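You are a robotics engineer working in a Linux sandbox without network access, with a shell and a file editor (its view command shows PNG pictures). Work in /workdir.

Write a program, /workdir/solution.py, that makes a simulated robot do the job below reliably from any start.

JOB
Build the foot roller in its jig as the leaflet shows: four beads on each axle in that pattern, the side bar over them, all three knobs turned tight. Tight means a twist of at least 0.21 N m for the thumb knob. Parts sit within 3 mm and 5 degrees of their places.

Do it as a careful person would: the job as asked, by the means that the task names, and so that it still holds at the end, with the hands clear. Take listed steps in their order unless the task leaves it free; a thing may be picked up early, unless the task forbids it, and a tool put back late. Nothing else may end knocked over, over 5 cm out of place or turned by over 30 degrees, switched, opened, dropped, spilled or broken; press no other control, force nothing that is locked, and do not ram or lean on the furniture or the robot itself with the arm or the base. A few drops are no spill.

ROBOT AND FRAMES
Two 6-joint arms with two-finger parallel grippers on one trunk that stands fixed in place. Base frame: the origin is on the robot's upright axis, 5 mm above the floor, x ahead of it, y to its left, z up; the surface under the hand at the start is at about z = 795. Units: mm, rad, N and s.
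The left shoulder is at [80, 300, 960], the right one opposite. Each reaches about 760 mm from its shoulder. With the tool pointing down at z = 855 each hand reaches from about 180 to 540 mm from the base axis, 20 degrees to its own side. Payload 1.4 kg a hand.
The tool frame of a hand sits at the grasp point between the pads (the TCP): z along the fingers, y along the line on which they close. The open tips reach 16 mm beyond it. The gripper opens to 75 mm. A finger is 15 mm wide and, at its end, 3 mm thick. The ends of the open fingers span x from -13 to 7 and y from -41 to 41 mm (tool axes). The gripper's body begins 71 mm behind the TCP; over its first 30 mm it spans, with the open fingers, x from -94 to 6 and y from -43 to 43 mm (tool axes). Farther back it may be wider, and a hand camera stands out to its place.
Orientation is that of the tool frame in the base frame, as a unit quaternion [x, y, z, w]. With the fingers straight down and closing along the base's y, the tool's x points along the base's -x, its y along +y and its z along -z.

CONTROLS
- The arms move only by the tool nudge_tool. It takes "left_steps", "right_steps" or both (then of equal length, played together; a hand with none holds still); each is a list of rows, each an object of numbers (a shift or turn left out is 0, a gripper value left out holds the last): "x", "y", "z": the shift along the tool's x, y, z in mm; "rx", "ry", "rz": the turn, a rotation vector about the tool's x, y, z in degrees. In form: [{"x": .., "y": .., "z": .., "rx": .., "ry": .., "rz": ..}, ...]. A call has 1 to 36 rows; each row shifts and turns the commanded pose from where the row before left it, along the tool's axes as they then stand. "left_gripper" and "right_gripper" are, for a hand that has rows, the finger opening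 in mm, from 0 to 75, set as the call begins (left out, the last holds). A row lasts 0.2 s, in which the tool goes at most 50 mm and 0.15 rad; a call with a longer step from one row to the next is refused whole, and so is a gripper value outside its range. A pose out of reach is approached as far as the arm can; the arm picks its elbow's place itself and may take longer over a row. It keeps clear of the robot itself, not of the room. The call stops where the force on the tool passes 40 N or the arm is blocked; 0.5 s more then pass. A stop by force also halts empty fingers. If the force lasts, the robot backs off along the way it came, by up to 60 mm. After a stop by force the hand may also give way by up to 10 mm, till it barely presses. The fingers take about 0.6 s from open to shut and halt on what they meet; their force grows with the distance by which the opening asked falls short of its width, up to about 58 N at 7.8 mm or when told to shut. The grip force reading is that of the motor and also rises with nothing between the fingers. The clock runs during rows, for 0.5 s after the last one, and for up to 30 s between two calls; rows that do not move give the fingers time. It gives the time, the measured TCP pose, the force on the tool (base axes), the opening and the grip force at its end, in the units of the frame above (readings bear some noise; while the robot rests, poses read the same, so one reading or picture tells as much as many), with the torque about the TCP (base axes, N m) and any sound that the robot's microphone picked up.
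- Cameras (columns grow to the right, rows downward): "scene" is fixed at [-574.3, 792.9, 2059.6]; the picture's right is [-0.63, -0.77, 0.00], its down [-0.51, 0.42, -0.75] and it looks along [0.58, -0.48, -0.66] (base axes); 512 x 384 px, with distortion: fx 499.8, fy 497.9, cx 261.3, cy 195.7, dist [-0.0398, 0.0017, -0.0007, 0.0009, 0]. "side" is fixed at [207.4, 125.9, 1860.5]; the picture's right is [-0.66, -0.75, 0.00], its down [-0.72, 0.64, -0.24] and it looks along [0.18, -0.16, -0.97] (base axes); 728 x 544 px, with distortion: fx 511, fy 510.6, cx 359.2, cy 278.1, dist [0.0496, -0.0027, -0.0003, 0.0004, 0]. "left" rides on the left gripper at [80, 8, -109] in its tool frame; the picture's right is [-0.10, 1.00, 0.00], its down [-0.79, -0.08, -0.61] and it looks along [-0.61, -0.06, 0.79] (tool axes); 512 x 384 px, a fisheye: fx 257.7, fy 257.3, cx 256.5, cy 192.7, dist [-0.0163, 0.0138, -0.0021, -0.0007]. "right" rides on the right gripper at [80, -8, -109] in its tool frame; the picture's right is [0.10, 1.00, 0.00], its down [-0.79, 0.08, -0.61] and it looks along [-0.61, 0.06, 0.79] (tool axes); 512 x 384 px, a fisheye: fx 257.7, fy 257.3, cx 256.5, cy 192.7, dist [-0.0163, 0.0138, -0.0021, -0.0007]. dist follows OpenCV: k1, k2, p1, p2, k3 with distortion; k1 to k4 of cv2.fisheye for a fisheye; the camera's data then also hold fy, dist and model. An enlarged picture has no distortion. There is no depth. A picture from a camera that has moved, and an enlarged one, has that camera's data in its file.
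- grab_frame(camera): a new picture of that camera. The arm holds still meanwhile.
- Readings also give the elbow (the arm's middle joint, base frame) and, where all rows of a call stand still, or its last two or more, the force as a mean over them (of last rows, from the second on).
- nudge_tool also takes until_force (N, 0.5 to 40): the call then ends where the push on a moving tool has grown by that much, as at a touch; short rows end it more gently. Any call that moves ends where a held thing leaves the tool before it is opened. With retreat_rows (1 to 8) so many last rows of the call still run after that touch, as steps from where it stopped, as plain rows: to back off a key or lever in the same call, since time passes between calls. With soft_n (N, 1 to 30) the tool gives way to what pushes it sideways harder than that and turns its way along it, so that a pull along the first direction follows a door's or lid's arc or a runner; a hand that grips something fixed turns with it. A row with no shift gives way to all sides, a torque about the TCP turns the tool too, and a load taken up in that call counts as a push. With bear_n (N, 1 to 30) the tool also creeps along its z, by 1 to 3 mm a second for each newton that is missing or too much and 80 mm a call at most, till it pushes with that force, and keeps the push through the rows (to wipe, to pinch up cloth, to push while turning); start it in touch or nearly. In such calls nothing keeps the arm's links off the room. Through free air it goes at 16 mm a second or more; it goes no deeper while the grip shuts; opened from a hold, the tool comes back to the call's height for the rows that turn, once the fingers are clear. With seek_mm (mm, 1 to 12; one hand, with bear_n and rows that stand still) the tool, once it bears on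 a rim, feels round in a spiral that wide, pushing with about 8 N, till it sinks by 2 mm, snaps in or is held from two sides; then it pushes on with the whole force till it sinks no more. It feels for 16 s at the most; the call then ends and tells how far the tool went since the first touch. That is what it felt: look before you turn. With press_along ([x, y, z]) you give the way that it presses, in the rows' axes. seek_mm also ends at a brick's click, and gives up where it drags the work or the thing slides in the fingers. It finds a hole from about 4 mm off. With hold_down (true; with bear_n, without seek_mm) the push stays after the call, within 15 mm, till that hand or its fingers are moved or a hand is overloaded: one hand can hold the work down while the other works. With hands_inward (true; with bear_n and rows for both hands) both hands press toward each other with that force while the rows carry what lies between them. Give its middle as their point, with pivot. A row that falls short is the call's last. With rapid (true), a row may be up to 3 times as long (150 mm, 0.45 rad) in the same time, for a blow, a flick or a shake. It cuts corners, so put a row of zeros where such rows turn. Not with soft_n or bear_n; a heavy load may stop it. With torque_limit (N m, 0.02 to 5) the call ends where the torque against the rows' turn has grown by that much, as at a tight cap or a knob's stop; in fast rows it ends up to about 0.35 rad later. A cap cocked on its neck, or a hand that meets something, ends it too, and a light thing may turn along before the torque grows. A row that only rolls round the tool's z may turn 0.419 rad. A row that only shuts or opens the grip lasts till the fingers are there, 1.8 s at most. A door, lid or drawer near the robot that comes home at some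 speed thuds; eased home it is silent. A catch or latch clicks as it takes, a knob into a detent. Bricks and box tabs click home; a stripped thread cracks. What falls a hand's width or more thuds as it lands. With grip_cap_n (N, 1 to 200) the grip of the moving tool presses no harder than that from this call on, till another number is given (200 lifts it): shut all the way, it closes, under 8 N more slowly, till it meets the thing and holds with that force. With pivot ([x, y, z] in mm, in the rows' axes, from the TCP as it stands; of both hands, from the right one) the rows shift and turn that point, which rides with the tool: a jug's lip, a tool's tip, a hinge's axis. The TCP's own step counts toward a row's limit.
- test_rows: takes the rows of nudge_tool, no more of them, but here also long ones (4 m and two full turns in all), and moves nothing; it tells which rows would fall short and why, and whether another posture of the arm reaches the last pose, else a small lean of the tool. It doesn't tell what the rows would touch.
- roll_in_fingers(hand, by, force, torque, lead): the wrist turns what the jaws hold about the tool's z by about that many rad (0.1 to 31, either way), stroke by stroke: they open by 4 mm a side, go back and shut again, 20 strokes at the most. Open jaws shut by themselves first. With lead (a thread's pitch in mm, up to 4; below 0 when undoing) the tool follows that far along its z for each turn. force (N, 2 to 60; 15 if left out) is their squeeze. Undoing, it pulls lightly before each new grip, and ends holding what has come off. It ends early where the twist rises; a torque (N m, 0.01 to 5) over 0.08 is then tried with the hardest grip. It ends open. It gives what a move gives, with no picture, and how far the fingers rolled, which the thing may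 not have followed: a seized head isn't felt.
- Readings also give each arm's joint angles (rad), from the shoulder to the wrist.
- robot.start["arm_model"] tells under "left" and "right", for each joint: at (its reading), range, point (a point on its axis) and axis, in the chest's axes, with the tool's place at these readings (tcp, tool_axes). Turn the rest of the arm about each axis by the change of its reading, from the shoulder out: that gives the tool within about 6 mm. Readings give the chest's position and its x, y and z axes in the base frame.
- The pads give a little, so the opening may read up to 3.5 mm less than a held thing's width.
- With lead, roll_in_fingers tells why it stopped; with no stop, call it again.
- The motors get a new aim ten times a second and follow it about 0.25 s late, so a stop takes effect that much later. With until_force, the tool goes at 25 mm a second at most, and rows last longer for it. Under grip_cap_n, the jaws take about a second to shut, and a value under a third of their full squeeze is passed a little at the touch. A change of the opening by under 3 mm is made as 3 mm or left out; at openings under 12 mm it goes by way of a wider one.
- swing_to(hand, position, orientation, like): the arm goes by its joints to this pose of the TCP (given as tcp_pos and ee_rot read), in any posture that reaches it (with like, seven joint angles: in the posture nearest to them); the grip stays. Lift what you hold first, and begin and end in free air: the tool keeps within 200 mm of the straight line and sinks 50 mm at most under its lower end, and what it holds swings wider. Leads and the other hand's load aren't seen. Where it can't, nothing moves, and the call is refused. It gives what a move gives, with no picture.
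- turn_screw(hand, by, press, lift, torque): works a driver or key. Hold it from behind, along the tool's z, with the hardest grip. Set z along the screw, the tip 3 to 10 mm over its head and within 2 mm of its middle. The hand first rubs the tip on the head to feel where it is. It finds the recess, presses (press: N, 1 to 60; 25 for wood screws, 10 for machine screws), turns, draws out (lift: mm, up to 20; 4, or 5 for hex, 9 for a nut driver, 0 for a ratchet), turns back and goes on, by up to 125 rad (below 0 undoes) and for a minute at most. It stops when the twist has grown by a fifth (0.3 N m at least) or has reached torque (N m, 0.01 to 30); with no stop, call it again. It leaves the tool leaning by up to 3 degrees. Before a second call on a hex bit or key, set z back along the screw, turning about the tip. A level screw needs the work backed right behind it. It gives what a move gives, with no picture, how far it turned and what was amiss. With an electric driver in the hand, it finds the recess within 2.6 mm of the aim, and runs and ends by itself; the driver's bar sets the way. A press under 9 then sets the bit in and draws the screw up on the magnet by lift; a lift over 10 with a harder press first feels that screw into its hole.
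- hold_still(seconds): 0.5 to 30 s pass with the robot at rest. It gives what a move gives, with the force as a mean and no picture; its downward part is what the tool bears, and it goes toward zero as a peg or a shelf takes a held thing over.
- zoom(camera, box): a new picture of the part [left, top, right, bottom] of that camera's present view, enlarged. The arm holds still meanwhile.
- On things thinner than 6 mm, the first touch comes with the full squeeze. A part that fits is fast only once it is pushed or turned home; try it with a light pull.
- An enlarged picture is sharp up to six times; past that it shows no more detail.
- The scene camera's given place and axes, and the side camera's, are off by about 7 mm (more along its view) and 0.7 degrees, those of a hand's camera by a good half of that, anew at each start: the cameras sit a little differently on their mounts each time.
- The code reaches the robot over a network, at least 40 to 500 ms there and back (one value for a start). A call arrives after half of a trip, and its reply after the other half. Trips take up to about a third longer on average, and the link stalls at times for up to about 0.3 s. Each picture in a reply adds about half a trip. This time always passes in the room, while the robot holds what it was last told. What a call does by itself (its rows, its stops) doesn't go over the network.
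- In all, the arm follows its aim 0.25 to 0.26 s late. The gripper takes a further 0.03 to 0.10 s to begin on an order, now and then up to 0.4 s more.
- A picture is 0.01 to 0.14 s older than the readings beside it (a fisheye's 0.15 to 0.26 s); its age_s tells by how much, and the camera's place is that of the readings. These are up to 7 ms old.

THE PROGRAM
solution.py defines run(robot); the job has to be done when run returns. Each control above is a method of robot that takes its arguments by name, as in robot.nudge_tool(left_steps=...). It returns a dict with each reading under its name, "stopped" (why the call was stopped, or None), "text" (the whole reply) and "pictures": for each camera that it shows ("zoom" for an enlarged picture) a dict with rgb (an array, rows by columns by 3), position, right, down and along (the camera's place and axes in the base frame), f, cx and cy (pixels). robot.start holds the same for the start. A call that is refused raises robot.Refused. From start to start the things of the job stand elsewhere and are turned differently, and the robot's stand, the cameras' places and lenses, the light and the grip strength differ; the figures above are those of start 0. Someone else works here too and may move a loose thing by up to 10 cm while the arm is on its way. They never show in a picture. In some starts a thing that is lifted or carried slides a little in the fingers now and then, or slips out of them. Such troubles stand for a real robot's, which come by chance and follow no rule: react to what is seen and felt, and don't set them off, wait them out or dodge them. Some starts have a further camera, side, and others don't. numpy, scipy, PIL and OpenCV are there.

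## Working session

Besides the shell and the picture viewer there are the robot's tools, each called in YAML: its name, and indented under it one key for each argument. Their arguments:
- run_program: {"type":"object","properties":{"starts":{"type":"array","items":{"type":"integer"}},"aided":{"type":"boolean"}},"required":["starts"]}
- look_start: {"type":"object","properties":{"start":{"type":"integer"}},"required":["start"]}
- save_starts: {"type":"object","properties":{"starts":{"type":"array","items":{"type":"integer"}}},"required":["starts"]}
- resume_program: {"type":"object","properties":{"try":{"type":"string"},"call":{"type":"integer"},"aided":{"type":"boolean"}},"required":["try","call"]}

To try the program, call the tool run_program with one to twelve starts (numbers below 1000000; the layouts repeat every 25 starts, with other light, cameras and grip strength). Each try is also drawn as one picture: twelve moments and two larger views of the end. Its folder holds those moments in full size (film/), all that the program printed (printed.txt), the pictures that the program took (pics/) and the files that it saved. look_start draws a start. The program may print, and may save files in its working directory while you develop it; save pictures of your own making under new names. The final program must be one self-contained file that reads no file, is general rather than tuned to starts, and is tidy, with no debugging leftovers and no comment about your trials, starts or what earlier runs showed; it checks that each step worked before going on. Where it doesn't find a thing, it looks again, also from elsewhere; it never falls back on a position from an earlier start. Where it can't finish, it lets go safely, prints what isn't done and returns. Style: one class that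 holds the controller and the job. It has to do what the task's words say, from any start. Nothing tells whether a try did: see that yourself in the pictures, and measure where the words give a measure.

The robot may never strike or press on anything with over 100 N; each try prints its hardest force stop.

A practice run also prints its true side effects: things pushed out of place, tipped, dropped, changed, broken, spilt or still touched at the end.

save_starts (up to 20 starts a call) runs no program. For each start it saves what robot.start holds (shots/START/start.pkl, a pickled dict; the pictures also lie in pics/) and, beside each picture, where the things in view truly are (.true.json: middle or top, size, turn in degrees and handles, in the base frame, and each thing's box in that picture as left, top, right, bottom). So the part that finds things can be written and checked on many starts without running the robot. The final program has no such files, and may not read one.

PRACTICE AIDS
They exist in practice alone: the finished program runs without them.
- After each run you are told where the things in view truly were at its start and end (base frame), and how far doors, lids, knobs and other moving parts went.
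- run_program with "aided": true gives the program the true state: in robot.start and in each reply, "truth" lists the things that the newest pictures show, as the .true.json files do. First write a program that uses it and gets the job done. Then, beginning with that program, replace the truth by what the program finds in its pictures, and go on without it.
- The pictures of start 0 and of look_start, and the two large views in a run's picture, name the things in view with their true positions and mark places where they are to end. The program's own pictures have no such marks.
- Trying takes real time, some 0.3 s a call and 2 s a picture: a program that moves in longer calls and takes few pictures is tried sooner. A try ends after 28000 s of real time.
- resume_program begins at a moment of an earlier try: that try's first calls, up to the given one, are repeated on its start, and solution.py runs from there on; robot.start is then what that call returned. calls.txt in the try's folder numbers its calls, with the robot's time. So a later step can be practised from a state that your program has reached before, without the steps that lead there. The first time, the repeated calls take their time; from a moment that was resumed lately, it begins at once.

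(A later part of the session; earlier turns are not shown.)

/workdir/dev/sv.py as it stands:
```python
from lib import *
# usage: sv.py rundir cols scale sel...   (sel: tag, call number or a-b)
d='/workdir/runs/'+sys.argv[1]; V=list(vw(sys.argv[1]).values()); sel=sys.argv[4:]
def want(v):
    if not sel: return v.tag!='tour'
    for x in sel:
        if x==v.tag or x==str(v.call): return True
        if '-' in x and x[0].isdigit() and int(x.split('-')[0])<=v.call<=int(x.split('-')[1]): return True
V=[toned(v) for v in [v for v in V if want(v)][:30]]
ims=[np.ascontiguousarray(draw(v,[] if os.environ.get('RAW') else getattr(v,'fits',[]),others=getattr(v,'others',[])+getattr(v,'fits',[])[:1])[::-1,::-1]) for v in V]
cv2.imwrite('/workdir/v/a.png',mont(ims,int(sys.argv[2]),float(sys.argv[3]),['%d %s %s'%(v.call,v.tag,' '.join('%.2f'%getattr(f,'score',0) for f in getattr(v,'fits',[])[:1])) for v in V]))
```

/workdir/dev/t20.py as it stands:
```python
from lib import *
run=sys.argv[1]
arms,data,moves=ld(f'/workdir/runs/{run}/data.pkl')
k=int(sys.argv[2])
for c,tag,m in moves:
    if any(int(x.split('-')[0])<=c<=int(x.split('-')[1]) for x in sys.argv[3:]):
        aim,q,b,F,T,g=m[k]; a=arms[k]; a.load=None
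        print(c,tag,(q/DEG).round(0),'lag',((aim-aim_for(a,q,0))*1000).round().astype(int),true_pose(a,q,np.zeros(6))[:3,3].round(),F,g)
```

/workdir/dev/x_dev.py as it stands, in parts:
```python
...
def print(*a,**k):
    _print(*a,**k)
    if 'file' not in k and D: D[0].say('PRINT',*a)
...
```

```bash
cd /workdir && cat src/b_shapes.py
```

```text
# ---------------------------------------------------------------- shapes

def swept(profile, creases=(), core=(0, 0), at=(0, 0, 0), sides=40, grain=3):
    """Edge pieces of a (radius, height) profile that runs from the top down, round a rectangular core.

    Each row holds a piece's middle, its direction, the normals of its two faces and whether it is a crease.
    """
    rings, sharp = [profile[0]], [False]
    for i, (a, b) in enumerate(zip(profile, profile[1:]), 1):
        pieces = int(abs(a[1] - b[1]) // grain) + 1
        rings += list(np.linspace(a, b, pieces + 1)[1:])
        sharp += [False] * (pieces - 1) + [i in creases]
    angles = (np.arange(sides + 1) + 0.5) * 2 * np.pi / sides
    outward = np.c_[np.cos(angles), np.sin(angles), 0 * angles]
    path = np.c_[np.sign(outward) * [*core, 0] + at, outward]
    path = np.vstack([np.linspace(a, b, int(norm(a - b) // 5) + 1, endpoint=False) for a, b in zip(path, path[1:])])
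    corners = np.array([path[:, :3] + max(r, 0.01) * path[:, 3:] + h * EZ for r, h in rings])
    around, down = np.roll(corners, -1, axis=1) - corners, np.diff(corners, axis=0)
    faces = unit(np.cross(down, around[1:] + around[:-1]))
    marks = np.array(sharp)[:, None, None] + 0 * corners[..., :1]
    level = np.dstack([(corners + around / 2)[1:-1], unit(around[1:-1]), faces[:-1], faces[1:], marks[1:-1]])
    upright = np.dstack([corners[:-1] + down / 2, -unit(down), np.roll(faces, 1, axis=1), faces, 0 * marks[1:]])
    edges = np.vstack([level.reshape(-1, 13), upright.reshape(-1, 13)])
    convex = np.sum(np.cross(edges[:, 6:9], edges[:, 9:12]) * edges[:, 3:6], axis=1) > 0.02
    return edges[convex | (edges[:, 12] > 0)]


def mirrored(profile):
    return profile + [(r, -h) for r, h in profile[::-1]]


def make_shape(name, edges, blocks, **more):
    """Blocks are rounded slabs that fill the shape: x, y, bottom, top, radius and half the core's sides.

    A part also has the width and the height (waist) at which it is gripped, how much higher that may be
    (leeway), the grip's force, its weight, how far its foot is under its middle, the radius of a close look
    at it (span), the turns that leave it looking the same, how well it has to be lined up (turn, shift)
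    and the tilts, in degrees, at which it can be put down.
    """
    skin = [swept([(0, top), (r / 2, top), (r, top), (r, low), (0, low)], (1,), core, (x, y, 0), 16)[:, :3]
            for x, y, low, top, r, *core in blocks]
    edges = np.random.default_rng(0).permutation(np.vstack(edges))
    return Record(name=name, edges=edges, fine_edges=edges, blocks=np.array(blocks, float),
                  skin=np.unique(np.vstack(skin).round(), axis=0), **more)


def make_bead(name, shoulder, creases):
    profile = mirrored([(6.6, 9), (6.6, 12.2), (7.4, 13)] + shoulder)
    creases = [i for crease in creases for i in (crease, len(profile) - 1 - crease)]
    return make_shape(name, [swept(profile, creases)], [(0, 0, -13, 13, 17, 0, 0), (0, 0, -9, 9, 21, 0, 0)],
                      width=42, waist=0, leeway=10.5, squeeze=30, weight=0.2, foot=13, span=40,
                      turns=SPINS + [FLIP @ spin for spin in SPINS], tolerance=[0.03, 0.03, 0.15, 0.9, 0.9, 2.5],
                      tilts=(0, 30, 90))


SPIN = 10 * DEG
SPINS = [rigid(rot(-EZ * SPIN * i)) for i in range(36)]
FLIP = rigid(rot(EY * np.pi))
AXLES = (-60, 0, 60)
SLAB_CORE = (83, 15.5)
SHOULDER, STUD_TOP = 106, 130
GROOVED = make_bead("grooved bead", [(17.7, 13), (20.8, 10.3)], (1, 3))
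# The grooves themselves show only in enlarged pictures.
GROOVED.fine_edges = make_bead("grooves", [(18, 13), (21, 10.4), (18, 7.8), (21, 5.2), (18, 2.6), (21, 0.05)], (1, 3)).edges
KNOBBLY = make_bead("knobbly bead", [(17.5, 13), (19.5, 11), (20.3, 8)], (1,))
SMOOTH = make_bead("smooth bead", [(16, 13), (18.5, 12.3), (20.3, 10.5), (21, 8)], (1,))
KNOB = make_shape("thumb knob",
                  [swept([(0, 11.5), (13.2, 11.5), (14.4, 10.3), (14.4, 1.2), (8.5, 1.2)]),
                   swept([(8.5, 1.2), (8.5, -11.2), (0, -11.2)], grain=0.7)],
                  [(0, 0, 1, 11.5, 14.5, 0, 0), (0, 0, -11.5, 2, 8.5, 0, 0)],
                  width=29, waist=6, leeway=9.5, squeeze=30, weight=0.1, foot=11.5, span=28,
                  turns=SPINS, tolerance=[0.03, 0.03, 0.15, 0.6, 0.6, 2], tilts=(0, 15, 70, 100))
BAR = make_shape("side bar",
                 [swept(mirrored([(0, 8), (12, 8)]), (1, 2), SLAB_CORE, sides=24)]
                 + [swept([(3.8, -8), (3.3, -7.5), (3.3, 7.5), (3.8, 8)], (1, 2), at=x * EX, sides=24) for x in AXLES],
                 [(0, 0, -8, 8, 12, *SLAB_CORE)], width=55, waist=1, leeway=6.5, squeeze=55, weight=1.0, foot=8, span=110,
                 turns=SPINS[::18], tolerance=[0.02, 0.02, 0.009, 0.7, 0.7, 2], tilts=(0,))
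STUD = [(0, STUD_TOP), (1.9, STUD_TOP), (2.8, STUD_TOP - 0.9), (2.8, SHOULDER)]
# The lower bar with its axles, and the jig: two brackets and, on the robot's side (y), two battens.
FRAME = make_shape("frame",
                   [swept(STUD, at=x * EX, sides=24, grain=0.7) for x in AXLES]
                   + [swept([(2.8, SHOULDER), (5, SHOULDER), (5.9, SHOULDER - 1), (5.9, 0)], at=x * EX, sides=24)
                      for x in AXLES] + [swept([(0, 0), (12, 0), (12, -1)], (1,), SLAB_CORE, sides=24)],
                   [(0, 0, -16, 0, 12, *SLAB_CORE)] + [(x, 0, 0, SHOULDER, 6, 0, 0) for x in AXLES]
                   + [(x, 0, SHOULDER, STUD_TOP, 3, 0, 0) for x in AXLES]
                   + [(x, 0, -16, -3, 1, 23, 38) for x in (-82, 82)] + [(x, 98, -16, -7, 1, 4, 31) for x in (-32, 32)])
BOARD = 8.0


def thing_distance(thing, points):
    """Roughly how far points lie outside a thing; negative inside."""
    x, y, z = apply(inv(thing.pose), points).T
    return np.min([np.maximum(np.hypot(np.maximum(abs(x - a) - long, 0), np.maximum(abs(y - b) - wide, 0)) - r,
                              np.maximum(low - z, z - top))
                   for a, b, low, top, r, long, wide in thing.shape.blocks], axis=0).T


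def on_board(frame, points):
    """How far inside the edge of the jig's base board points lie."""
    return np.min([300, 135] - abs(apply(inv(frame.pose), points)[..., :2] - [0, 61]), axis=-1)


def finger_distance(points, gap):
    """Roughly how far points, in tool axes, lie outside the fingers."""
    x, y, z = points.T
    beyond = abs(y) - gap / 2
    thickness = np.interp(z, [-50, -20, 0, 14], [25, 10, 5, 3])
    slope = np.interp(x, [-94, -75, -55, -37, -5], [-56, -50, -38, -20, 15])
    return np.max([-beyond, beyond - thickness, x - 6, -94 - x, 0.75 * (z - slope), -66 - z], axis=0).T


# Boxes (least and greatest corner, tool axes) round the palm, the wrist, the camera's stalk and the camera.
HAND_BOXES = np.array([[[-95, -48, -92], [6, 48, -64]], [[-94, -34, -205], [-12, 34, -92]],
                       [[-12, -13, -127], [70, 13, -116]], [[66, -19, -136], [95, 19, -107]]])
HAND_SKIN = np.vstack([list(product(*np.linspace(*box, 4).T)) for box in HAND_BOXES]
                      + [list(product((-15, 6), (-30, 0, 30), (-40, -13, 14)))])
# Points that fence off an arm's pedestal and the beam under it, counted from the pedestal's foot.
PEDESTAL = np.array([(80 * np.cos(a), 80 * np.sin(a), z) for a in np.arange(-1.6, 1.7, 0.2) for z in range(0, 200, 20)]
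                    + list(product((60, 80, 100), range(-300, 300, 20), (20, 40, 60))))


def body_distance(points):
    """How far points, in tool axes, lie outside the rest of the hand."""
    return np.min([np.maximum(low - points, points - high).max(axis=-1) for low, high in HAND_BOXES], axis=0)


def hand_outline(gap):
    """The points of the hand that can come lowest, in tool axes."""
    tips = [(x, side * (gap / 2 + y), 14) for x in (-6, 6) for y in (0, 3) for side in (-1, 1)]
    return np.vstack([tips] + [list(product(*box.T)) for box in HAND_BOXES[:2]]
                     + [(80 + 15 * np.cos(a), y, -121 + 15 * np.sin(a)) for a in (0, np.pi / 2) for y in (-19, 19)])
```

```bash
cd /workdir && export OMP_NUM_THREADS=1; python3 dev/t20.py 029_start32 1 600-618; sed -n '182,200p' runs/029_start32/log.txt | cut -c1-200; python3 dev/t20.py 029_start27 1 486-503 608-614; sed -n '164,175p' runs/029_start27/log.txt | cut -c1-200; cd dev; python3 sv.py 029_start32 3 0.7 604 731 856; cp ../v/a.png ../v/b.png;  python3 sv.py 029_start27 3 0.7 489 610
```

```text
600 take [  8.  10. 115.  -2. -23. -18.] lag [ -1 -20 -17  15  -3  -1] [ 513. -183.  178.] [0.4, 0.8, -1.8] 52.1
601 take [  8.  10. 115.  -2. -23. -18.] lag [ -1 -20 -17  15  -3  -1] [ 513. -183.  178.] [-1.5, -0.6, -1.5] 52.1
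602 take [-9. 37. 95. -5. 13. -3.] lag [ -4  21 -11 -18  12   8] [ 605. -427.   79.] [-2.9, 0.8, 1.3] 56.1
603 take [-9. 37. 95. -5. 13. -3.] lag [-1  1  0  0  0  0] [ 605. -427.   80.] [0.1, 0.0, 0.3] 56.1
605 take [ -9.  42.  98. -19.  12.  -4.] lag [-14  48  30  70  -4  -1] [ 625. -432.   59.] [2.0, 0.9, 5.2] 56.1
606 take [ -9.  42.  98. -18.  12.  -4.] lag [-12  42  12 129  25  19] [ 624. -432.   59.] [-0.7, 1.7, 4.6] 56.1
607 take [ -9.  42.  97. -17.  12.  -4.] lag [-11  44  12 108  23  14] [ 624. -432.   59.] [-0.9, 1.3, 5.7] 56.1
608 take [ -9.  42.  98. -19.  12.  -4.] lag [-14  39  41  94   6   5] [ 624. -432.   59.] [3.0, 1.2, 4.9] 56.1
609 take [ -9.  42.  97. -17.  12.  -4.] lag [-11  40  20 118  23  13] [ 625. -432.   59.] [-0.1, 1.2, 5.2] 56.1
610 take [ -9.  42.  98. -21.  12.  -4.] lag [-14  37  33 115   5   5] [ 625. -432.   59.] [2.9, 0.2, 4.6] 56.1
611 take [ -9.  42.  98. -19.  12.  -4.] lag [-14  37  19 128   1  11] [ 625. -432.   59.] [0.3, 1.2, 4.9] 56.1
612 take [ -9.  42.  97. -18.  12.  -4.] lag [-10  35  14 128  25  14] [ 626. -433.   58.] [0.7, 0.8, 5.1] 55.8
613 take [ -9.  42.  98. -22.  12.  -4.] lag [-14  30  34 132   3   7] [ 627. -432.   58.] [3.4, 1.5, 4.9] 56.1
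614 take [ -9.  42.  98. -20.  12.  -4.] lag [-13  29  18 148   0  13] [ 627. -432.   58.] [1.3, 1.4, 5.9] 56.1
615 take [ -9.  43.  96. -17.  12.  -4.] lag [-10  31  21 122  28  13] [ 627. -433.   58.] [-0.6, 1.1, 4.3] 56.1
616 take [ -9.  42.  96. -17.  12.  -4.] lag [ -3   2   4  -6 -10   2] [ 627. -433.   59.] [-0.7, 0.9, -0.8] 0.0
617 take [ -9.  42.  96. -17.  12.  -4.] lag [-1  0  0  0  0  1] [ 627. -432.   59.] [-1.0, -0.5, -0.2] 56.4
618 take [-8. 37. 92. -7. 13. -4.] lag [  9 -25 -18  23  14  11] [ 629. -428.  113.] [-0.2, 0.2, -1.2] 56.4
[978 2191] parts k(609,-425,22 t93)/0.73 s(492,138,21 t0)/0.70 T(458,23,20 t0)/0.67 B(423,-114,25 t0)/0.67 T(409,42,19 t0)/0.67 T(352,-291,19 t0)/0.66 g(293,-405,17 t18)/0.53 g(430,267,12 t0)/0.46
[978 2191] take right k(609,-425,22 t93) lean 40 head -12 merit 8.6
[984 2233]   settle True 2 [0.4 0.2 0.3 | 0.1 0.5 0.6]
[987 2238]   fit@987 see_load 0.56 [-0.3 -1.6 -0.3 | 2.0 0.8 0.3]
[987 2238]   fit@981 take 0.54 [0.1 0.6 -0.7 | -1.2 0.8 -0.3]
[987 2238]  gap 40.3 load [ 0.67  0.01 -0.75 -0.48  0.39  6.75]
[987 2238] set_down k(440,-320,21 t0)
[991 2253]   settle True 0 [-0.1 0.2 0.2 | 0.6 -0.6 0.1]
[992 2255]   sink 2.9 [-1.9, -0.7, 3.7]
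[994 2259] take right k(440,-320,21 t0) lean 35 head 0 merit 9.7
[1000 2274]   settle True 2 [0.1 -0.3 -0.3 | 0.4 -0.3 1.1]
[1003 2280]   fit@1003 see_load 0.53 [0.0 0.1 0.1 | 0.7 0.4 0.9]
[1003 2280]   fit@997 take 0.68 [0.0 0.2 -0.0 | 1.5 2.0 -0.4]
[1003 2280]  gap 40.0 load [-0.58  0.   -0.81  0.74  0.76  6.41]
[1005 2286] DROP tilt 45.53653569966022
[1006 2288] PRINT Looking again, as test drop.
[1010 2293]   fit@1009 height_of 0.09 [-0.0 0.0 0.0 | -0.0 -0.0 1.3] [60.   0.  66.3] [-0.1  2.2 -0.1  0.1 -0.6 -0.6]
[1012 2293]   fit@1011 height_of 0.08 [-0.0 0.0 -0.0 | -0.0 0.0 1.3] [60.   0.  66.3] [-0.1  2.2 -0.1 -0.5 -0.9  0.1]
[1114 2518] parts B(423,-114,25 t0)/0.71 s(491,138,22 t0)/0.70 T(352,-291,20 t0)/0.67 T(408,41,20 t0)/0.65 T(458,23,19 t0)/0.65 k(409,-319,21 t0)/0.65 g(293,-405,17 t18)/0.52 g(430,267,12 t0)/0.50
486 take [-12. -30. 155.  32.  18.  94.] lag [-26 -47  25  46  35 103] [ 272. -355.   77.] [0.7, 0.2, 0.4] 56.2
487 take [-13. -33. 156.  34.  20.  99.] lag [-6 -3  0 13  9 12] [ 262. -363.   76.] [2.1, 0.4, 1.1] 56.2
488 take [-13. -33. 156.  34.  20.  99.] lag [0 0 0 0 0 0] [ 262. -363.   76.] [0.6, -0.1, 0.2] 56.2
490 take [-15. -16. 160.  11.  20.  98.] lag [-6 16  9 12 11 -9] [ 293. -378.   34.] [0.5, 2.0, 2.1] 56.2
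491 take [-15. -16. 160.  11.  20.  98.] lag [-5  4  4 37  3 -5] [ 294. -377.   34.] [1.1, -0.2, 2.1] 56.2
492 take [-15. -16. 160.  11.  20.  98.] lag [ 1 15  2 33  4 -1] [ 294. -377.   34.] [-0.8, -0.4, 0.7] 56.2
493 take [-15. -16. 160.  11.  20.  98.] lag [ 0 14  3 32  3 -1] [ 294. -377.   34.] [-0.2, -0.4, 2.6] 56.2
494 take [-15. -15. 160.  11.  20.  98.] lag [-6 14  2 33  2 -1] [ 293. -378.   34.] [-0.1, 0.1, 1.9] 56.2
495 take [-15. -16. 160.  11.  20.  98.] lag [-3 15  1 34  2  0] [ 293. -377.   34.] [0.0, -0.6, 2.6] 56.2
496 take [-15. -15. 160.  11.  20.  98.] lag [-2 12  4 32  2 -2] [ 294. -377.   34.] [0.2, 0.2, 2.8] 56.2
497 take [-15. -16. 160.  11.  20.  98.] lag [ 2  5  0 39  3  2] [ 294. -377.   34.] [1.9, 0.0, 0.9] 56.2
498 take [-15. -15. 160.  11.  20.  98.] lag [ 0 13  3 35  3  1] [ 294. -377.   34.] [-0.1, -0.6, 3.2] 56.2
499 take [-15. -15. 160.  11.  20.  98.] lag [ 0  3  3 38  2  1] [ 294. -377.   34.] [1.5, -0.5, 0.7] 56.2
500 take [-15. -16. 160.  11.  20.  98.] lag [-1  5  3 34  3  1] [ 293. -377.   34.] [1.7, -0.6, 2.0] 56.2
501 take [-15. -16. 160.   9.  20.  99.] lag [-4  8  2 39 -3 -7] [ 303. -380.   42.] [0.6, -0.7, 2.1] 25.7
502 take [-15. -16. 160.  10.  20.  99.] lag [  2   1   0 -19  -1   0] [ 300. -379.   40.] [0.1, 0.0, 0.9] 55.6
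503 take [-13. -32. 155.  32.  21. 100.] lag [ 11  -4 -25  15  14  10] [ 275. -369.   86.] [0.0, -1.6, -0.3] 55.6
608 take [-10. -22. 148.  42.  22. 104.] lag [ 10   9 -18  12  16  19] [ 263. -361.   75.] [-0.7, -1.6, 0.0] 56.0
609 take [-11. -22. 149.  42.  22. 104.] lag [ 1  0 -1  1  0  0] [ 263. -361.   75.] [2.4, -0.3, -0.9] 56.0
611 take [-11.  -8. 152.  23.  24. 103.] lag [-7  9  6 -3  0 -5] [ 284. -373.   26.] [0.2, 2.1, 1.0] 56.0
612 take [-11.  -8. 152.  23.  24. 103.] lag [ 0  0 -1  0  0  0] [ 283. -373.   26.] [0.5, 0.2, -0.8] 12.2
613 take [-11.  -8. 152.  23.  24. 103.] lag [-2  0  0  0  0  0] [ 284. -373.   26.] [1.2, 0.2, 0.2] 55.6
614 take [-10. -21. 148.  42.  24. 105.] lag [ 13  -3 -24  13  16  14] [ 265. -365.   76.] [0.4, -0.8, -1.0] 55.6
[719 1391] parts B(368,-97,25 t0)/0.69 T(302,-30,20 t0)/0.67 s(279,218,12 t0)/0.66 k(275,-412,20 t88)/0.65 T(325,-302,19 t0)/0.65 g(384,247,12 t0)/0.50 T(537,96,10 t0)/0.50 g(279,-243,19 t30)/0.48
[719 1391] take right k(275,-412,20 t88) lean 50 head -100 merit 8.2
[725 1434]   settle True 1 [-0.3 -0.2 0.2 | -0.1 -0.3 0.3]
[728 1439]   fit@728 see_load 0.57 [3.1 -0.7 0.4 | 0.3 1.3 -1.0]
[728 1439]   fit@723 take 0.48 [-0.7 0.2 -0.2 | -0.1 -2.0 1.3]
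[728 1439]  gap 40.0 load [-0.8   0.   -0.6   0.45  0.14  7.04]
[733 1457]  way lean 53 head 26 low 10 sweep 0 merit -3.2 eye [276. 177. 177.]
[736 1458]   fit@735 see_load 0.54 [-0.8 0.7 -0.0 | 0.4 -2.0 -0.1] [ 57.2  -0.7 151. ] [-0.4  0.1 -0.1 -0.2  2.  -0.2]
[737 1459]   settle True 1 [-0.7 1.0 0.2 | 0.6 0.1 0.6]
[738 1462]   sink 15.5 [-0.7, -0.4, 0.9]
[740 1462]   fit@739 see_load 0.57 [0.2 -0.6 -0.1 | -0.4 0.3 0.5] [ 60.3  -0.6 132.5] [-0.6  0.4  0.1  0.   1.5 -0.5]
[741 1464]   BIAS
```

View /workdir/v/b.png

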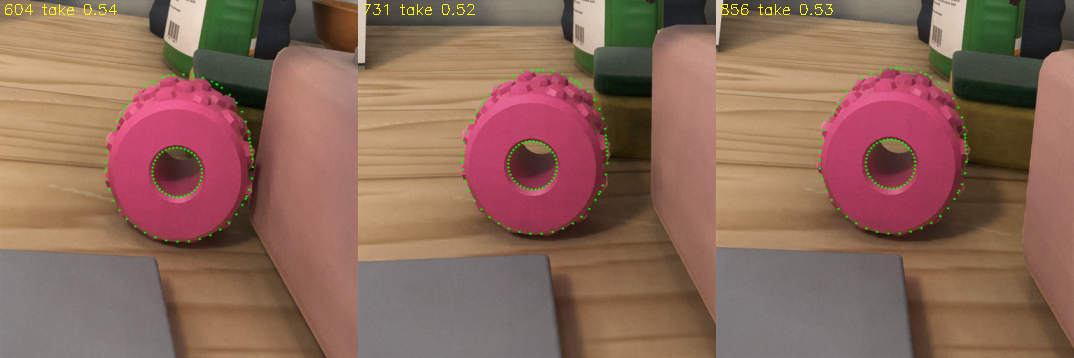

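View /workdir/v/a.png

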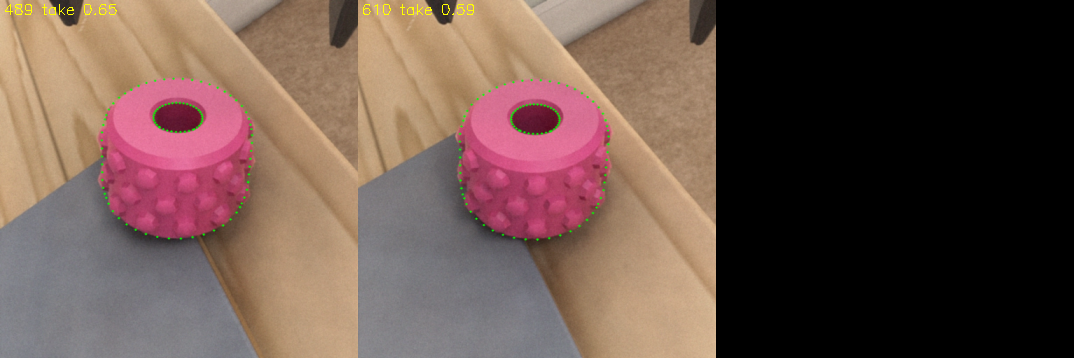

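```bash
cd /workdir && for d in runs/02[3-9]_*; do grep -H -A6 -E "take (left|right) [kgs]\(.* t[1-4][0-9]\)" $d/log.txt | grep -E "take (l|r)|settle|missed| gap " | sed 's/runs\///; s/\/log.txt.//' | awk '/take/{printf "\n%s",$0; n=0; next} {if(n<2){$1="";$2=""; printf " |%s",$0}; n++}'; done | cut -c1-230 | grep -v '^$' | awk 'NR<=70'
```

```text
023_start1[127 266] take left g(562,186,18 t19) lean 50 head -6 merit 9.0 |  settle True 0 [0.1 0.2 0.4 | 0.0 0.3 0.3] |  gap 40.2 load [-0.76 -0. -0.65 -1.98 0.23 5.55]
023_start1[231 482] take right g(409,-339,21 t22) lean 45 head -55 merit 7.8 |  settle True 1 [-0.0 -0.5 -0.1 | -0.8 0.1 0.9] |  gap 40.2 load [-0.82 0.01 -0.57 0.46 0.1 6.51]
023_start1[409 877] take left g(418,279,19 t23) lean 35 head 60 merit 10.0 |  settle True 1 [0.1 -0.2 0.0 | -0.9 0.4 -0.3] |  gap 39.8 load [-0.56 0. -0.83 -0.77 0.23 5.56]
023_start12[469 868] take right k(627,-151,20 t28) lean 60 head 13 merit 7.6 |  settle True 3 [-0.4 -0.1 0.1 | 0.5 -1.2 0.7] |  gap 40.5 load [-0.88 0. -0.48 0.34 0.35 6.69]
023_start2[328 663] take right k(287,-380,20 t33) lean 30 head -100 merit 3.9 |  settle False 10 [0.4 1.4 0.1 | -7.5 3.2 -1.9] |  gap 40.2 load [-0.38 0.01 -0.92 -1.94 0.76 14.05]
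023_start2[446 880] take left g(273,-245,21 t31) lean 45 head -124 merit 6.9 |  settle True 0 [0.1 0.0 0.2 | -0.6 -0.4 -0.0] |  gap 40.2 load [-0.68 0.01 -0.73 0.16 0.31 7.35]
023_start22[175 366] take right g(551,-86,18 t24) lean 50 head 4 merit 8.8 |  settle True 3 [-0.2 0.1 0.2 | 0.6 0.2 -1.4] |  gap 40.7 load [-0.75 -0. -0.66 -0.67 -0.25 2.63]
023_start23[222 416] take left k(639,232,18 t23) lean 55 head -6 merit 8.3 |  settle True 0 [0.0 -0.2 0.2 | 1.1 -0.7 1.3] |  gap 40.5 load [-0.82 0. -0.57 0.79 -0.08 5.81]
023_start23[276 514] take right k(673,-178,17 t19) lean 65 head 14 merit 6.9 |  settle True 1 [0.3 0.2 0.3 | 0.3 0.9 0.0] |  gap 40.1 load [-0.88 0.01 -0.47 1.29 0.21 2.73]
023_start23[311 571] take left k(642,138,20 t27) lean 65 head -10 merit 6.8 |  settle True 0 [0.1 -0.1 0.4 | 0.2 1.3 1.0] |  gap 40.3 load [-0.88 -0.03 -0.48 1.1 -0.76 4.35]
023_start23[449 836] take right g(384,-240,20 t29) lean 40 head 75 merit 3.7 |  settle True 9 [0.4 1.4 1.4 | 0.9 -0.7 -0.8] |  gap 40.0 load [-0.66 0.03 -0.75 4.33 0.44 9.86]
023_start3[232 466] take right k(555,-224,19 t28) lean 45 head 4 merit 4.9 |  settle True 1 [-0.2 0.1 -0.1 | -0.4 -0.3 0.3] |  gap 41.0 load [-0.69 -0.01 -0.73 -0.34 0.35 10.17]
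023_start3[292 585] take right k(562,-99,17 t20) lean 45 head 39 merit 7.9 |  settle True 1 [0.1 0.2 0.4 | 0.6 -0.4 -0.4] |  gap 39.9 load [-0.72 -0. -0.69 1.57 0.38 6.49]
023_start3[321 642] take left k(266,36,19 t26) lean 30 head -153 merit 4.0 |  settle True 1 [-0.2 -0.9 0.1 | 0.5 0.3 -0.4] |  gap 40.9 load [-0.47 0.01 -0.88 -1.77 -0.57 11.24]
023_start3[380 757] take left g(313,249,20 t27) lean 40 head 64 merit 7.4 |  settle True 1 [-0.3 -0.2 -0.1 | 0.3 1.4 -0.5] |  gap 40.7 load [-0.62 -0.01 -0.78 1.14 -0.2 3.76]
023_start3[410 814] take right g(264,180,19 t24) lean 30 head 154 merit 2.7 |  settle True 1 [0.1 -0.1 -0.1 | -0.6 -0.5 -0.7] |  gap 39.7 load [-0.49 0. -0.87 -0.76 0.01 11.8 ]
023_start4[97 185] take right g(557,-298,19 t24) lean 50 head -6 merit 8.9 |  settle True 1 [-0.1 0.8 0.0 | -1.3 -0.4 -1.5] |  gap 41.0 load [-0.74 -0. -0.67 -2.53 0.35 3.97]
023_start4[185 348] take right k(338,-346,19 t26) lean 45 head -79 merit 10.1 |  settle True 8 [-0.1 -0.2 -0.0 | 0.3 0.2 0.7] |  gap 40.0 load [-0.72 -0. -0.69 -2.29 0.44 7.38]
023_start4[443 834] take right g(314,130,18 t20) lean 30 head 143 merit 9.4 |  settle True 1 [-0.1 -0.5 0.2 | 0.3 0.2 -0.3] |  gap 40.0 load [-0.49 0.01 -0.87 -3.1 0.34 4.6 ]
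023_start5[367 673] take left k(633,108,19 t26) lean 65 head -7 merit 6.8 |  settle True 0 [-0.3 -0.0 0.3 | 0.3 -0.7 1.2] |  gap 40.3 load [-0.88 -0.01 -0.48 1.54 -0.1 6.45]
023_start5[428 782] take right g(351,260,19 t23) lean 55 head 79 merit 3.7 |  settle True 1 [-0.3 -0.3 -0.3 | -0.6 0.3 -0.4] |  gap 40.7 load [-0.82 -0.01 -0.58 0.59 0.17 8.64]
023_start5[458 840] take right g(347,-225,20 t29) lean 30 head -1 merit 9.9 |  settle True 0 [-0.1 0.2 -0.2 | -0.8 0.1 -0.1] |  gap 40.7 load [ 0.46 -0. -0.89 -0.35 0.02 8.21]
023_start6[70 110] take right s(273,-402,18 t23) lean 45 head -99 merit 5.7 |  settle True 2 [0.1 0.1 0.1 | -1.0 0.1 -0.0] |  gap 40.6 load [-0.69 0. -0.72 -0.82 0.43 5.81]
023_start6[99 188] take right g(563,-275,17 t18) lean 50 head 4 merit 8.9 |  settle True 1 [0.6 0.2 0.1 | -1.2 -0.3 -0.3] |  gap 41.1 load [-0.75 0.01 -0.66 -1.89 0.38 5.58]
023_start6[129 242] take left g(566,152,19 t26) lean 50 head -26 merit 8.9 |  settle True 0 [0.0 0.2 0.2 | 0.6 -1.3 -1.1] |  gap 40.0 load [-0.74 0. -0.67 -1.12 0.4 2.69]
023_start6[356 675] take right k(566,-139,17 t20) lean 45 head 31 merit 8.0 |  settle True 0 [0.0 -0.2 -0.3 | 0.1 0.1 1.0] |  gap 40.8 load [-0.74 0.01 -0.68 -1.11 1.01 11.85]
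023_start7[284 560] take right k(585,-403,20 t29) lean 55 head -8 merit 9.1 |  settle True 0 [0.1 0.1 -0.2 | 0.1 -0.6 -0.4] |  gap 40.6 load [-0.81 -0. -0.59 -1.11 0.44 6.21]
023_start7[313 616] take left k(612,35,19 t23) lean 60 head -12 merit 6.6 |  settle True 1 [-0.3 0.5 -0.3 | 0.5 -0.3 -0.8] |  gap 40.0 load [-0.87 -0. -0.49 1.82 0.36 6.38]
023_start7[372 723] take right g(291,-400,17 t18) lean 30 head -62 merit 6.7 |  settle True 1 [-0.3 -0.7 0.1 | 1.1 -0.2 -0.2] |  gap 40.6 load [-0.49 0.01 -0.87 3.62 0.19 10.12]
023_start8[70 112] take right s(420,-325,18 t20) lean 50 head -81 merit 5.0 |  settle True 0 [0.2 0.3 0.1 | -0.7 -0.6 -0.6] |  gap 40.7 load [-0.78 -0.01 -0.63 0.67 -0.09 2.84]
023_start8[96 186] take right g(325,-326,18 t20) lean 50 head -78 merit 7.9 |  settle True 2 [0.1 0.1 -0.3 | -1.0 -0.2 -0.9] |  gap 40.0 load [-0.77 -0. -0.63 0.65 0.15 2.15]
023_start8[157 312] take left g(265,295,19 t28) lean 30 head 64 merit 8.8 |  settle True 2 [-0.1 -0.9 0.5 | 0.6 0.7 -0.8] |  gap 41.1 load [-0.49 -0.02 -0.87 -0.73 0.38 4.25]
023_start8[188 373] take right k(522,-240,18 t22) lean 35 head 26 merit 10.0 |  settle True 0 [-0.0 0.0 -0.2 | 1.5 -0.5 1.0] |  gap 40.0 load [-0.55 -0. -0.83 1.28 0.16 7.07]
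023_start8[312 605] take left k(221,-242,17 t18) lean 45 head -142 merit 6.4 |  settle True 1 [0.0 0.2 -0.1 | -0.2 -0.7 0.1] |  gap 40.0 load [-0.77 -0. -0.64 -1. -0.09 9.9 ]
023_start9[264 481] take right g(288,-366,18 t19) lean 30 head -91 merit 10.3 |  settle True 4 [-0.1 0.0 -0.0 | -0.8 0.7 0.1] |  gap 39.8 load [-0.49 0.01 -0.87 -0.8 0.23 5.31]
023_start9[343 610] take left k(574,-17,18 t23) lean 55 head -42 merit 2.0 |  settle True 1 [-0.1 0.7 0.0 | 0.0 1.1 -0.8] |  gap 40.6 load [-0.82 -0.02 -0.57 1.01 0.13 8.18]
023_start9[439 766] take left g(290,175,17 t16) lean 35 head -75 merit 7.1 |  settle True 1 [-0.3 -0.5 0.1 | 0.1 0.2 -0.0] |  gap 40.6 load [-0.58 0.01 -0.82 2.48 -0. 9.29]
027_start10[207 355] take right g(313,178,20 t31) lean 30 head 141 merit 9.3 |  settle True 1 [-0.1 0.7 0.4 | -1.3 -0.1 0.6] |  gap 40.0 load [-0.49 -0.01 -0.87 1.34 0.33 6.26]
027_start11[127 235] take left s(399,297,18 t19) lean 15 head 53 merit 11.2 |  settle True 1 [-0.5 -0.0 0.2 | -0.2 -0.0 -0.4] |  gap 40.7 load [-0.25 -0.01 -0.97 -0.82 0.51 4.42]
027_start13[98 189] take left k(526,256,18 t20) lean 45 head 1 merit 11.9 |  settle True 0 [0.0 0.2 0.0 | 0.4 0.2 0.2] |  gap 39.8 load [-0.69 -0. -0.72 -1.24 0.23 4.93]
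027_start13[110 211] take right s(478,-273,21 t0) lean 15 head 1 merit 10.8
027_start14[112 204] take right k(246,-356,19 t28) lean 30 head -127 merit 9.5 |  settle True 1 [0.1 0.3 0.1 | 0.3 -0.1 0.6] |  gap 40.9 load [-0.48 0. -0.88 -1.42 0.56 5.57]
027_start14[156 285] take left k(521,87,17 t22) lean 45 head -2 merit 11.6 |  settle True 0 [0.2 -0.1 -0.3 | 1.3 -0.5 0.9] |  gap 40.9 load [-0.73 0. -0.69 -1.15 -0.34 10.63]
027_start16[213 452] take right g(576,-417,20 t24) lean 45 head -23 merit 9.2 |  settle True 0 [-0.0 0.3 0.0 | 1.4 0.5 -0.2] |  gap 39.8 load [-0.7 -0.01 -0.71 2.5 0.57 5.01]
027_start17[85 166] take right s(361,-387,19 t24) lean 30 head -68 merit 11.3 |  settle True 1 [-0.1 -0.4 0.2 | -0.0 -0.4 0.1] |  gap 40.5 load [-0.51 0.01 -0.86 -0.17 0.34 5.15]
027_start17[98 189] take right k(516,-347,22 t0) lean 15 head -8 merit 11.2
027_start17[188 340] take left s(442,227,20 t29) lean 30 head 51 merit 11.1 |  settle True 1 [0.0 0.2 0.2 | -1.2 0.8 0.1] |  gap 40.5 load [-0.49 0.01 -0.87 0.31 0.11 5.34]
027_start17[232 416] take left g(338,234,19 t23) lean 15 head 49 merit 11.1 |  settle True 3 [0.3 0.0 -0.1 | -0.9 0.4 -0.3] |  gap 40.0 load [-0.25 0. -0.97 0.31 0.12 5.47]
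027_start21[145 296] take right k(573,-186,17 t21) lean 45 head 7 merit 11.9 |  settle True 3 [-0.4 0.4 -0.2 | -0.7 0.0 -0.8] |  gap 40.9 load [-0.71 -0.01 -0.71 -1.5 0.72 4.38]
027_start24[111 222] take left k(224,92,18 t22) lean 15 head -4 merit 9.4 |  settle False 2 [0.6 0.2 -0.2 | -2.3 2.3 8.1] |  gap 40.6 load [-0.25 0.01 -0.97 0.82 0.09 14.47]
027_start24[235 444] take right g(220,194,18 t18) lean 45 head 151 merit 8.0 |  settle True 0 [0.0 -0.3 0.3 | -0.9 0.1 0.7] |  gap 40.9 load [-0.7 0. -0.71 1.82 0.31 6.13]
028_start35[339 596] take left k(600,272,19 t28) lean 55 head -0 merit 9.2 |  settle True 1 [0.5 0.0 0.1 | 0.8 0.2 -0.0] |  gap 40.0 load [-0.78 0.02 -0.62 0.78 -0.23 3.75]
028_start35[448 768] take left g(314,177,20 t31) lean 30 head -109 merit 1.5 |  settle True 1 [-0.2 -0.0 0.4 | -1.1 1.5 -1.4] |  gap 40.0 load [-0.42 -0. -0.91 0.82 0.18 11.13]
028_start36[354 635] take left k(596,194,19 t26) lean 55 head -3 merit 9.1 |  settle True 0 [0.2 0.1 -0.0 | 0.1 -0.4 1.1] |  gap 40.3 load [-0.81 0.01 -0.59 -0.43 0.17 6.32]
028_start36[412 716] take left s(399,297,18 t19) lean 40 head 88 merit 9.7 |  settle True 2 [-0.0 -0.3 0.5 | -0.4 -0.1 1.2] |  gap 40.3 load [-0.64 -0. -0.77 0.7 0.12 6.27]
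028_start36[480 837] take left g(606,36,18 t18) lean 50 head -24 merit -4.6 |  settle True 0 [0.1 -0.1 0.2 | 0.5 -0.4 -0.1] |  gap 40.9 load [-0.78 0.01 -0.62 3.44 0.16 5.86]
028_start38[367 696] take left k(528,257,18 t21) lean 30 head -2 merit 11.6 |  settle True 0 [0.1 0.2 -0.0 | 0.7 -0.4 0.6] |  gap 40.0 load [-0.47 0. -0.88 -0.45 -0. 7.13]
028_start39[396 667] take left k(522,86,18 t22) lean 45 head 5 merit 9.4 |  settle True 0 [-0.1 -0.3 -0.1 | 0.7 -1.3 1.2] |  gap 40.6 load [-0.72 -0. -0.69 -0.92 0.03 10.33]
028_start39[431 730] take right k(247,-356,20 t27) lean 30 head -124 merit 7.7 |  settle True 1 [-0.1 -0.4 -0.5 | -0.3 0.2 0.9] |  gap 40.9 load [-0.48 -0. -0.88 -0.55 0.25 6.83]
028_start39[507 864] take right g(524,-249,20 t32) lean 45 head -7 merit 10.8 |  settle True 1 [-0.2 0.1 -0.1 | 0.9 1.0 0.5] |  gap 40.6 load [-0.71 -0.01 -0.71 1.09 0.17 5.57]
028_start40[214 444] take right k(530,-247,17 t21) lean 45 head -1 merit 11.1 |  settle True 0 [-0.0 0.2 0.1 | -1.3 0.9 -0.9] |  gap 40.1 load [-0.72 0. -0.69 -0.99 -0.71 3.87]
028_start40[248 517] take left k(531,151,19 t27) lean 45 head -19 merit 10.3 |  settle True 1 [-0.0 0.3 0.1 | 0.1 0.2 -1.2] |  gap 40.1 load [-0.73 -0.01 -0.68 -3.12 -0.12 10.52]
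028_start40[289 600] take left g(315,243,19 t21) lean 35 head 86 merit 9.5 |  settle True 1 [0.1 -0.1 -0.2 | -0.8 -0.1 -0.4] |  gap 41.1 load [-0.57 0.01 -0.82 -0.56 0.28 4.93]
028_start40[325 677] take right k(388,-384,18 t22) lean 30 head -89 merit 10.5 |  settle True 1 [0.2 0.3 -0.9 | -0.7 -0.2 -0.1] |  gap 41.0 load [-0.48 0.01 -0.87 -0.4 0.17 4.93]
028_start40[430 886] take right g(235,-50,17 t19) lean 35 head 152 merit 7.9 |  settle True 1 [0.0 -0.1 0.0 | 0.3 -1.0 -0.0] |  gap 40.9 load [-0.57 -0. -0.82 0.03 0.03 5.75]
028_start40[470 966] take left g(228,-231,17 t16) lean 40 head -135 merit 5.9 |  settle True 2 [0.5 -0.6 0.1 | 0.6 -0.2 1.2] |  gap 40.4 load [-0.63 -0.01 -0.78 2.02 0.18 8.01]
028_start41[334 555] take right g(393,172,18 t17) lean 55 head 80 merit 7.0 |  settle True 0 [-0.0 0.1 -0.1 | 0.7 0.8 -0.1] |  gap 40.5 load [-0.82 -0. -0.57 0.64 0.59 5.04]
028_start41[833 1410] take right g(587,-327,17 t28) lean 55 head -1 merit 8.8 |  settle True 3 [0.6 0.3 -0.3 | -0.3 -0.3 -0.4] |  gap 40.2 load [-0.82 0.01 -0.58 0.34 0.43 4.13]
028_start41[977 1681] take right g(578,-419,19 t25) lean 50 head -5 merit 5.2 |  settle True 2 [0.5 -0.0 0.1 | 0.0 0.0 0.0] |  gap 41.1 load [-0.77 -0. -0.64 1.36 0.65 3.32]
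028_start42[70 117] take right s(360,-387,19 t24) lean 55 head -95 merit 4.8 |  settle True 1 [-0.2 -0.6 -0.1 | -1.0 0.6 0.1] |  gap 40.0 load [-0.82 0.01 -0.57 1.21 0.01 3.98]
```

```bash
cd /workdir && sed -n 608,614p runs/029_start27/calls.txt; cat > solution.py <<'E'
import numpy as np, cv2
def run(robot):
    P=[]
    def shot():
        o=robot.grab_frame(camera='right'); P.append(o['pictures']['right']['rgb'][:,:,::-1])
        print([ {k:v for k,v in t.items() if k!='box'} for t in o.get('truth',[]) if 'knobbly' in str(t)][-1:] if isinstance(o.get('truth'),list) else str(o.get('truth'))[:300])
    shot()
    for g in (48,44,0):
        o=robot.nudge_tool(right_steps=[{}]*3,right_gripper=g,grip_cap_n=30); print(o['right_finger_gap'],o['right_grasp_force'],o['right_tcp_pos']); shot()
    cv2.imwrite('m.png',np.vstack([np.hstack(P[:2]),np.hstack(P[2:])]))
E
```

```text
608 1182.2 s nudge_tool
609 1183.2 s swing_to
610 1183.3 s zoom
611 1185.8 s nudge_tool
612 1187.9 s nudge_tool
613 1189.3 s nudge_tool
614 1191.8 s nudge_tool
```

resume_program:
  try: "029_start27"
  call: 611
  aided: true

```text
start 27: the program ran to its end; ended at 1192 s after 7 calls; force stops 0; side effects: none; picture: runs/030_start27/film.png
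truly, at the start (base frame, mm): grooved roller bead middle [392.0, -250.0, 818.0], turned 37.0 degrees; knobbly roller bead middle [350.0, 71.0, 818.0], turned -25.0 degrees; knobbly roller bead middle [298.0, -381.0, 816.0], turned -155.0 degrees; grooved roller bead middle [270.0, 32.0, 818.0], turned -131.0 degrees; smooth roller bead middle [284.0, 214.0, 809.0], turned -11.0 degrees; grooved roller bead middle [428.0, -369.0, 818.0], turned 153.0 degrees; grooved roller bead middle [390.0, 244.0, 809.0], turned 1.0 degrees; smooth roller bead middle [531.0, -350.0, 818.0], turned 81.0 degrees; grooved roller bead middle [285.0, -246.0, 816.0], turned 148.0 degrees; knobbly roller bead middle [436.0, 79.0, 818.0], turned -17.0 degrees; knobbly roller bead middle [307.0, -131.0, 818.0], turned 136.0 degrees; grooved roller bead middle [472.0, 194.0, 818.0], turned 98.0 degrees; roller side bar middle [374.0, -101.0, 821.0], turned -84.0 degrees; thumb knob middle [308.0, -34.0, 816.0], turned 82.0 degrees; thumb knob middle [542.0, 92.0, 807.0], turned -87.0 degrees; thumb knob middle [330.0, -305.0, 816.0], turned -134.0 degrees
truly, at the end (base frame, mm): grooved roller bead middle [477.0, -150.0, 834.0], turned 55.0 degrees; knobbly roller bead middle [465.0, -31.0, 860.0], turned -38.0 degrees; knobbly roller bead middle [281.0, -415.0, 817.0], turned 168.0 degrees; grooved roller bead middle [470.0, -90.0, 886.0], turned -135.0 degrees; smooth roller bead middle [284.0, 214.0, 809.0], turned -11.0 degrees; grooved roller bead middle [471.0, -90.0, 860.0], turned -175.0 degrees; grooved roller bead middle [390.0, 244.0, 809.0], turned 1.0 degrees; smooth roller bead middle [471.0, -89.0, 834.0], turned 105.0 degrees; grooved roller bead middle [284.0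, -246.0, 816.0], turned 148.0 degrees; knobbly roller bead middle [478.0, -149.0, 860.0], turned -33.0 degrees; knobbly roller bead middle [477.0, -149.0, 886.0], turned 141.0 degrees; grooved roller bead middle [464.0, -30.0, 834.0], turned 69.0 degrees; roller side bar middle [374.0, -101.0, 821.0], turned -84.0 degrees; thumb knob middle [308.0, -34.0, 816.0], turned 82.0 degrees; thumb knob middle [542.0, 92.0, 807.0], turned -87.0 degrees; thumb knob middle [330.0, -305.0, 816.0], turned -134.0 degrees
[{'name': 'knobbly roller bead', 'centre': [477.0, -149.0, 886.0], 'size': [42.0, 42.0, 26.0], 'yaw': 141.0, 'tilt': 0, 'foot_top_z': [873.0, 899.0]}]
48.2 0.0 [285.6, -374.5, 821.7]
[{'name': 'knobbly roller bead', 'centre': [477.0, -149.0, 886.0], 'size': [42.0, 42.0, 26.0], 'yaw': 141.0, 'tilt': 0, 'foot_top_z': [873.0, 899.0]}]
44.3 0.1 [285.5, -374.8, 821.7]
[{'name': 'knobbly roller bead', 'centre': [477.0, -149.0, 886.0], 'size': [42.0, 42.0, 26.0], 'yaw': 141.0, 'tilt': 0, 'foot_top_z': [873.0, 899.0]}]
0.0 24.8 [283.1, -374.5, 820.0]
[{'name': 'knobbly roller bead', 'centre': [477.0, -149.0, 886.0], 'size': [42.0, 42.0, 26.0], 'yaw': 141.0, 'tilt': 0, 'foot_top_z': [873.0, 899.0]}]
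```

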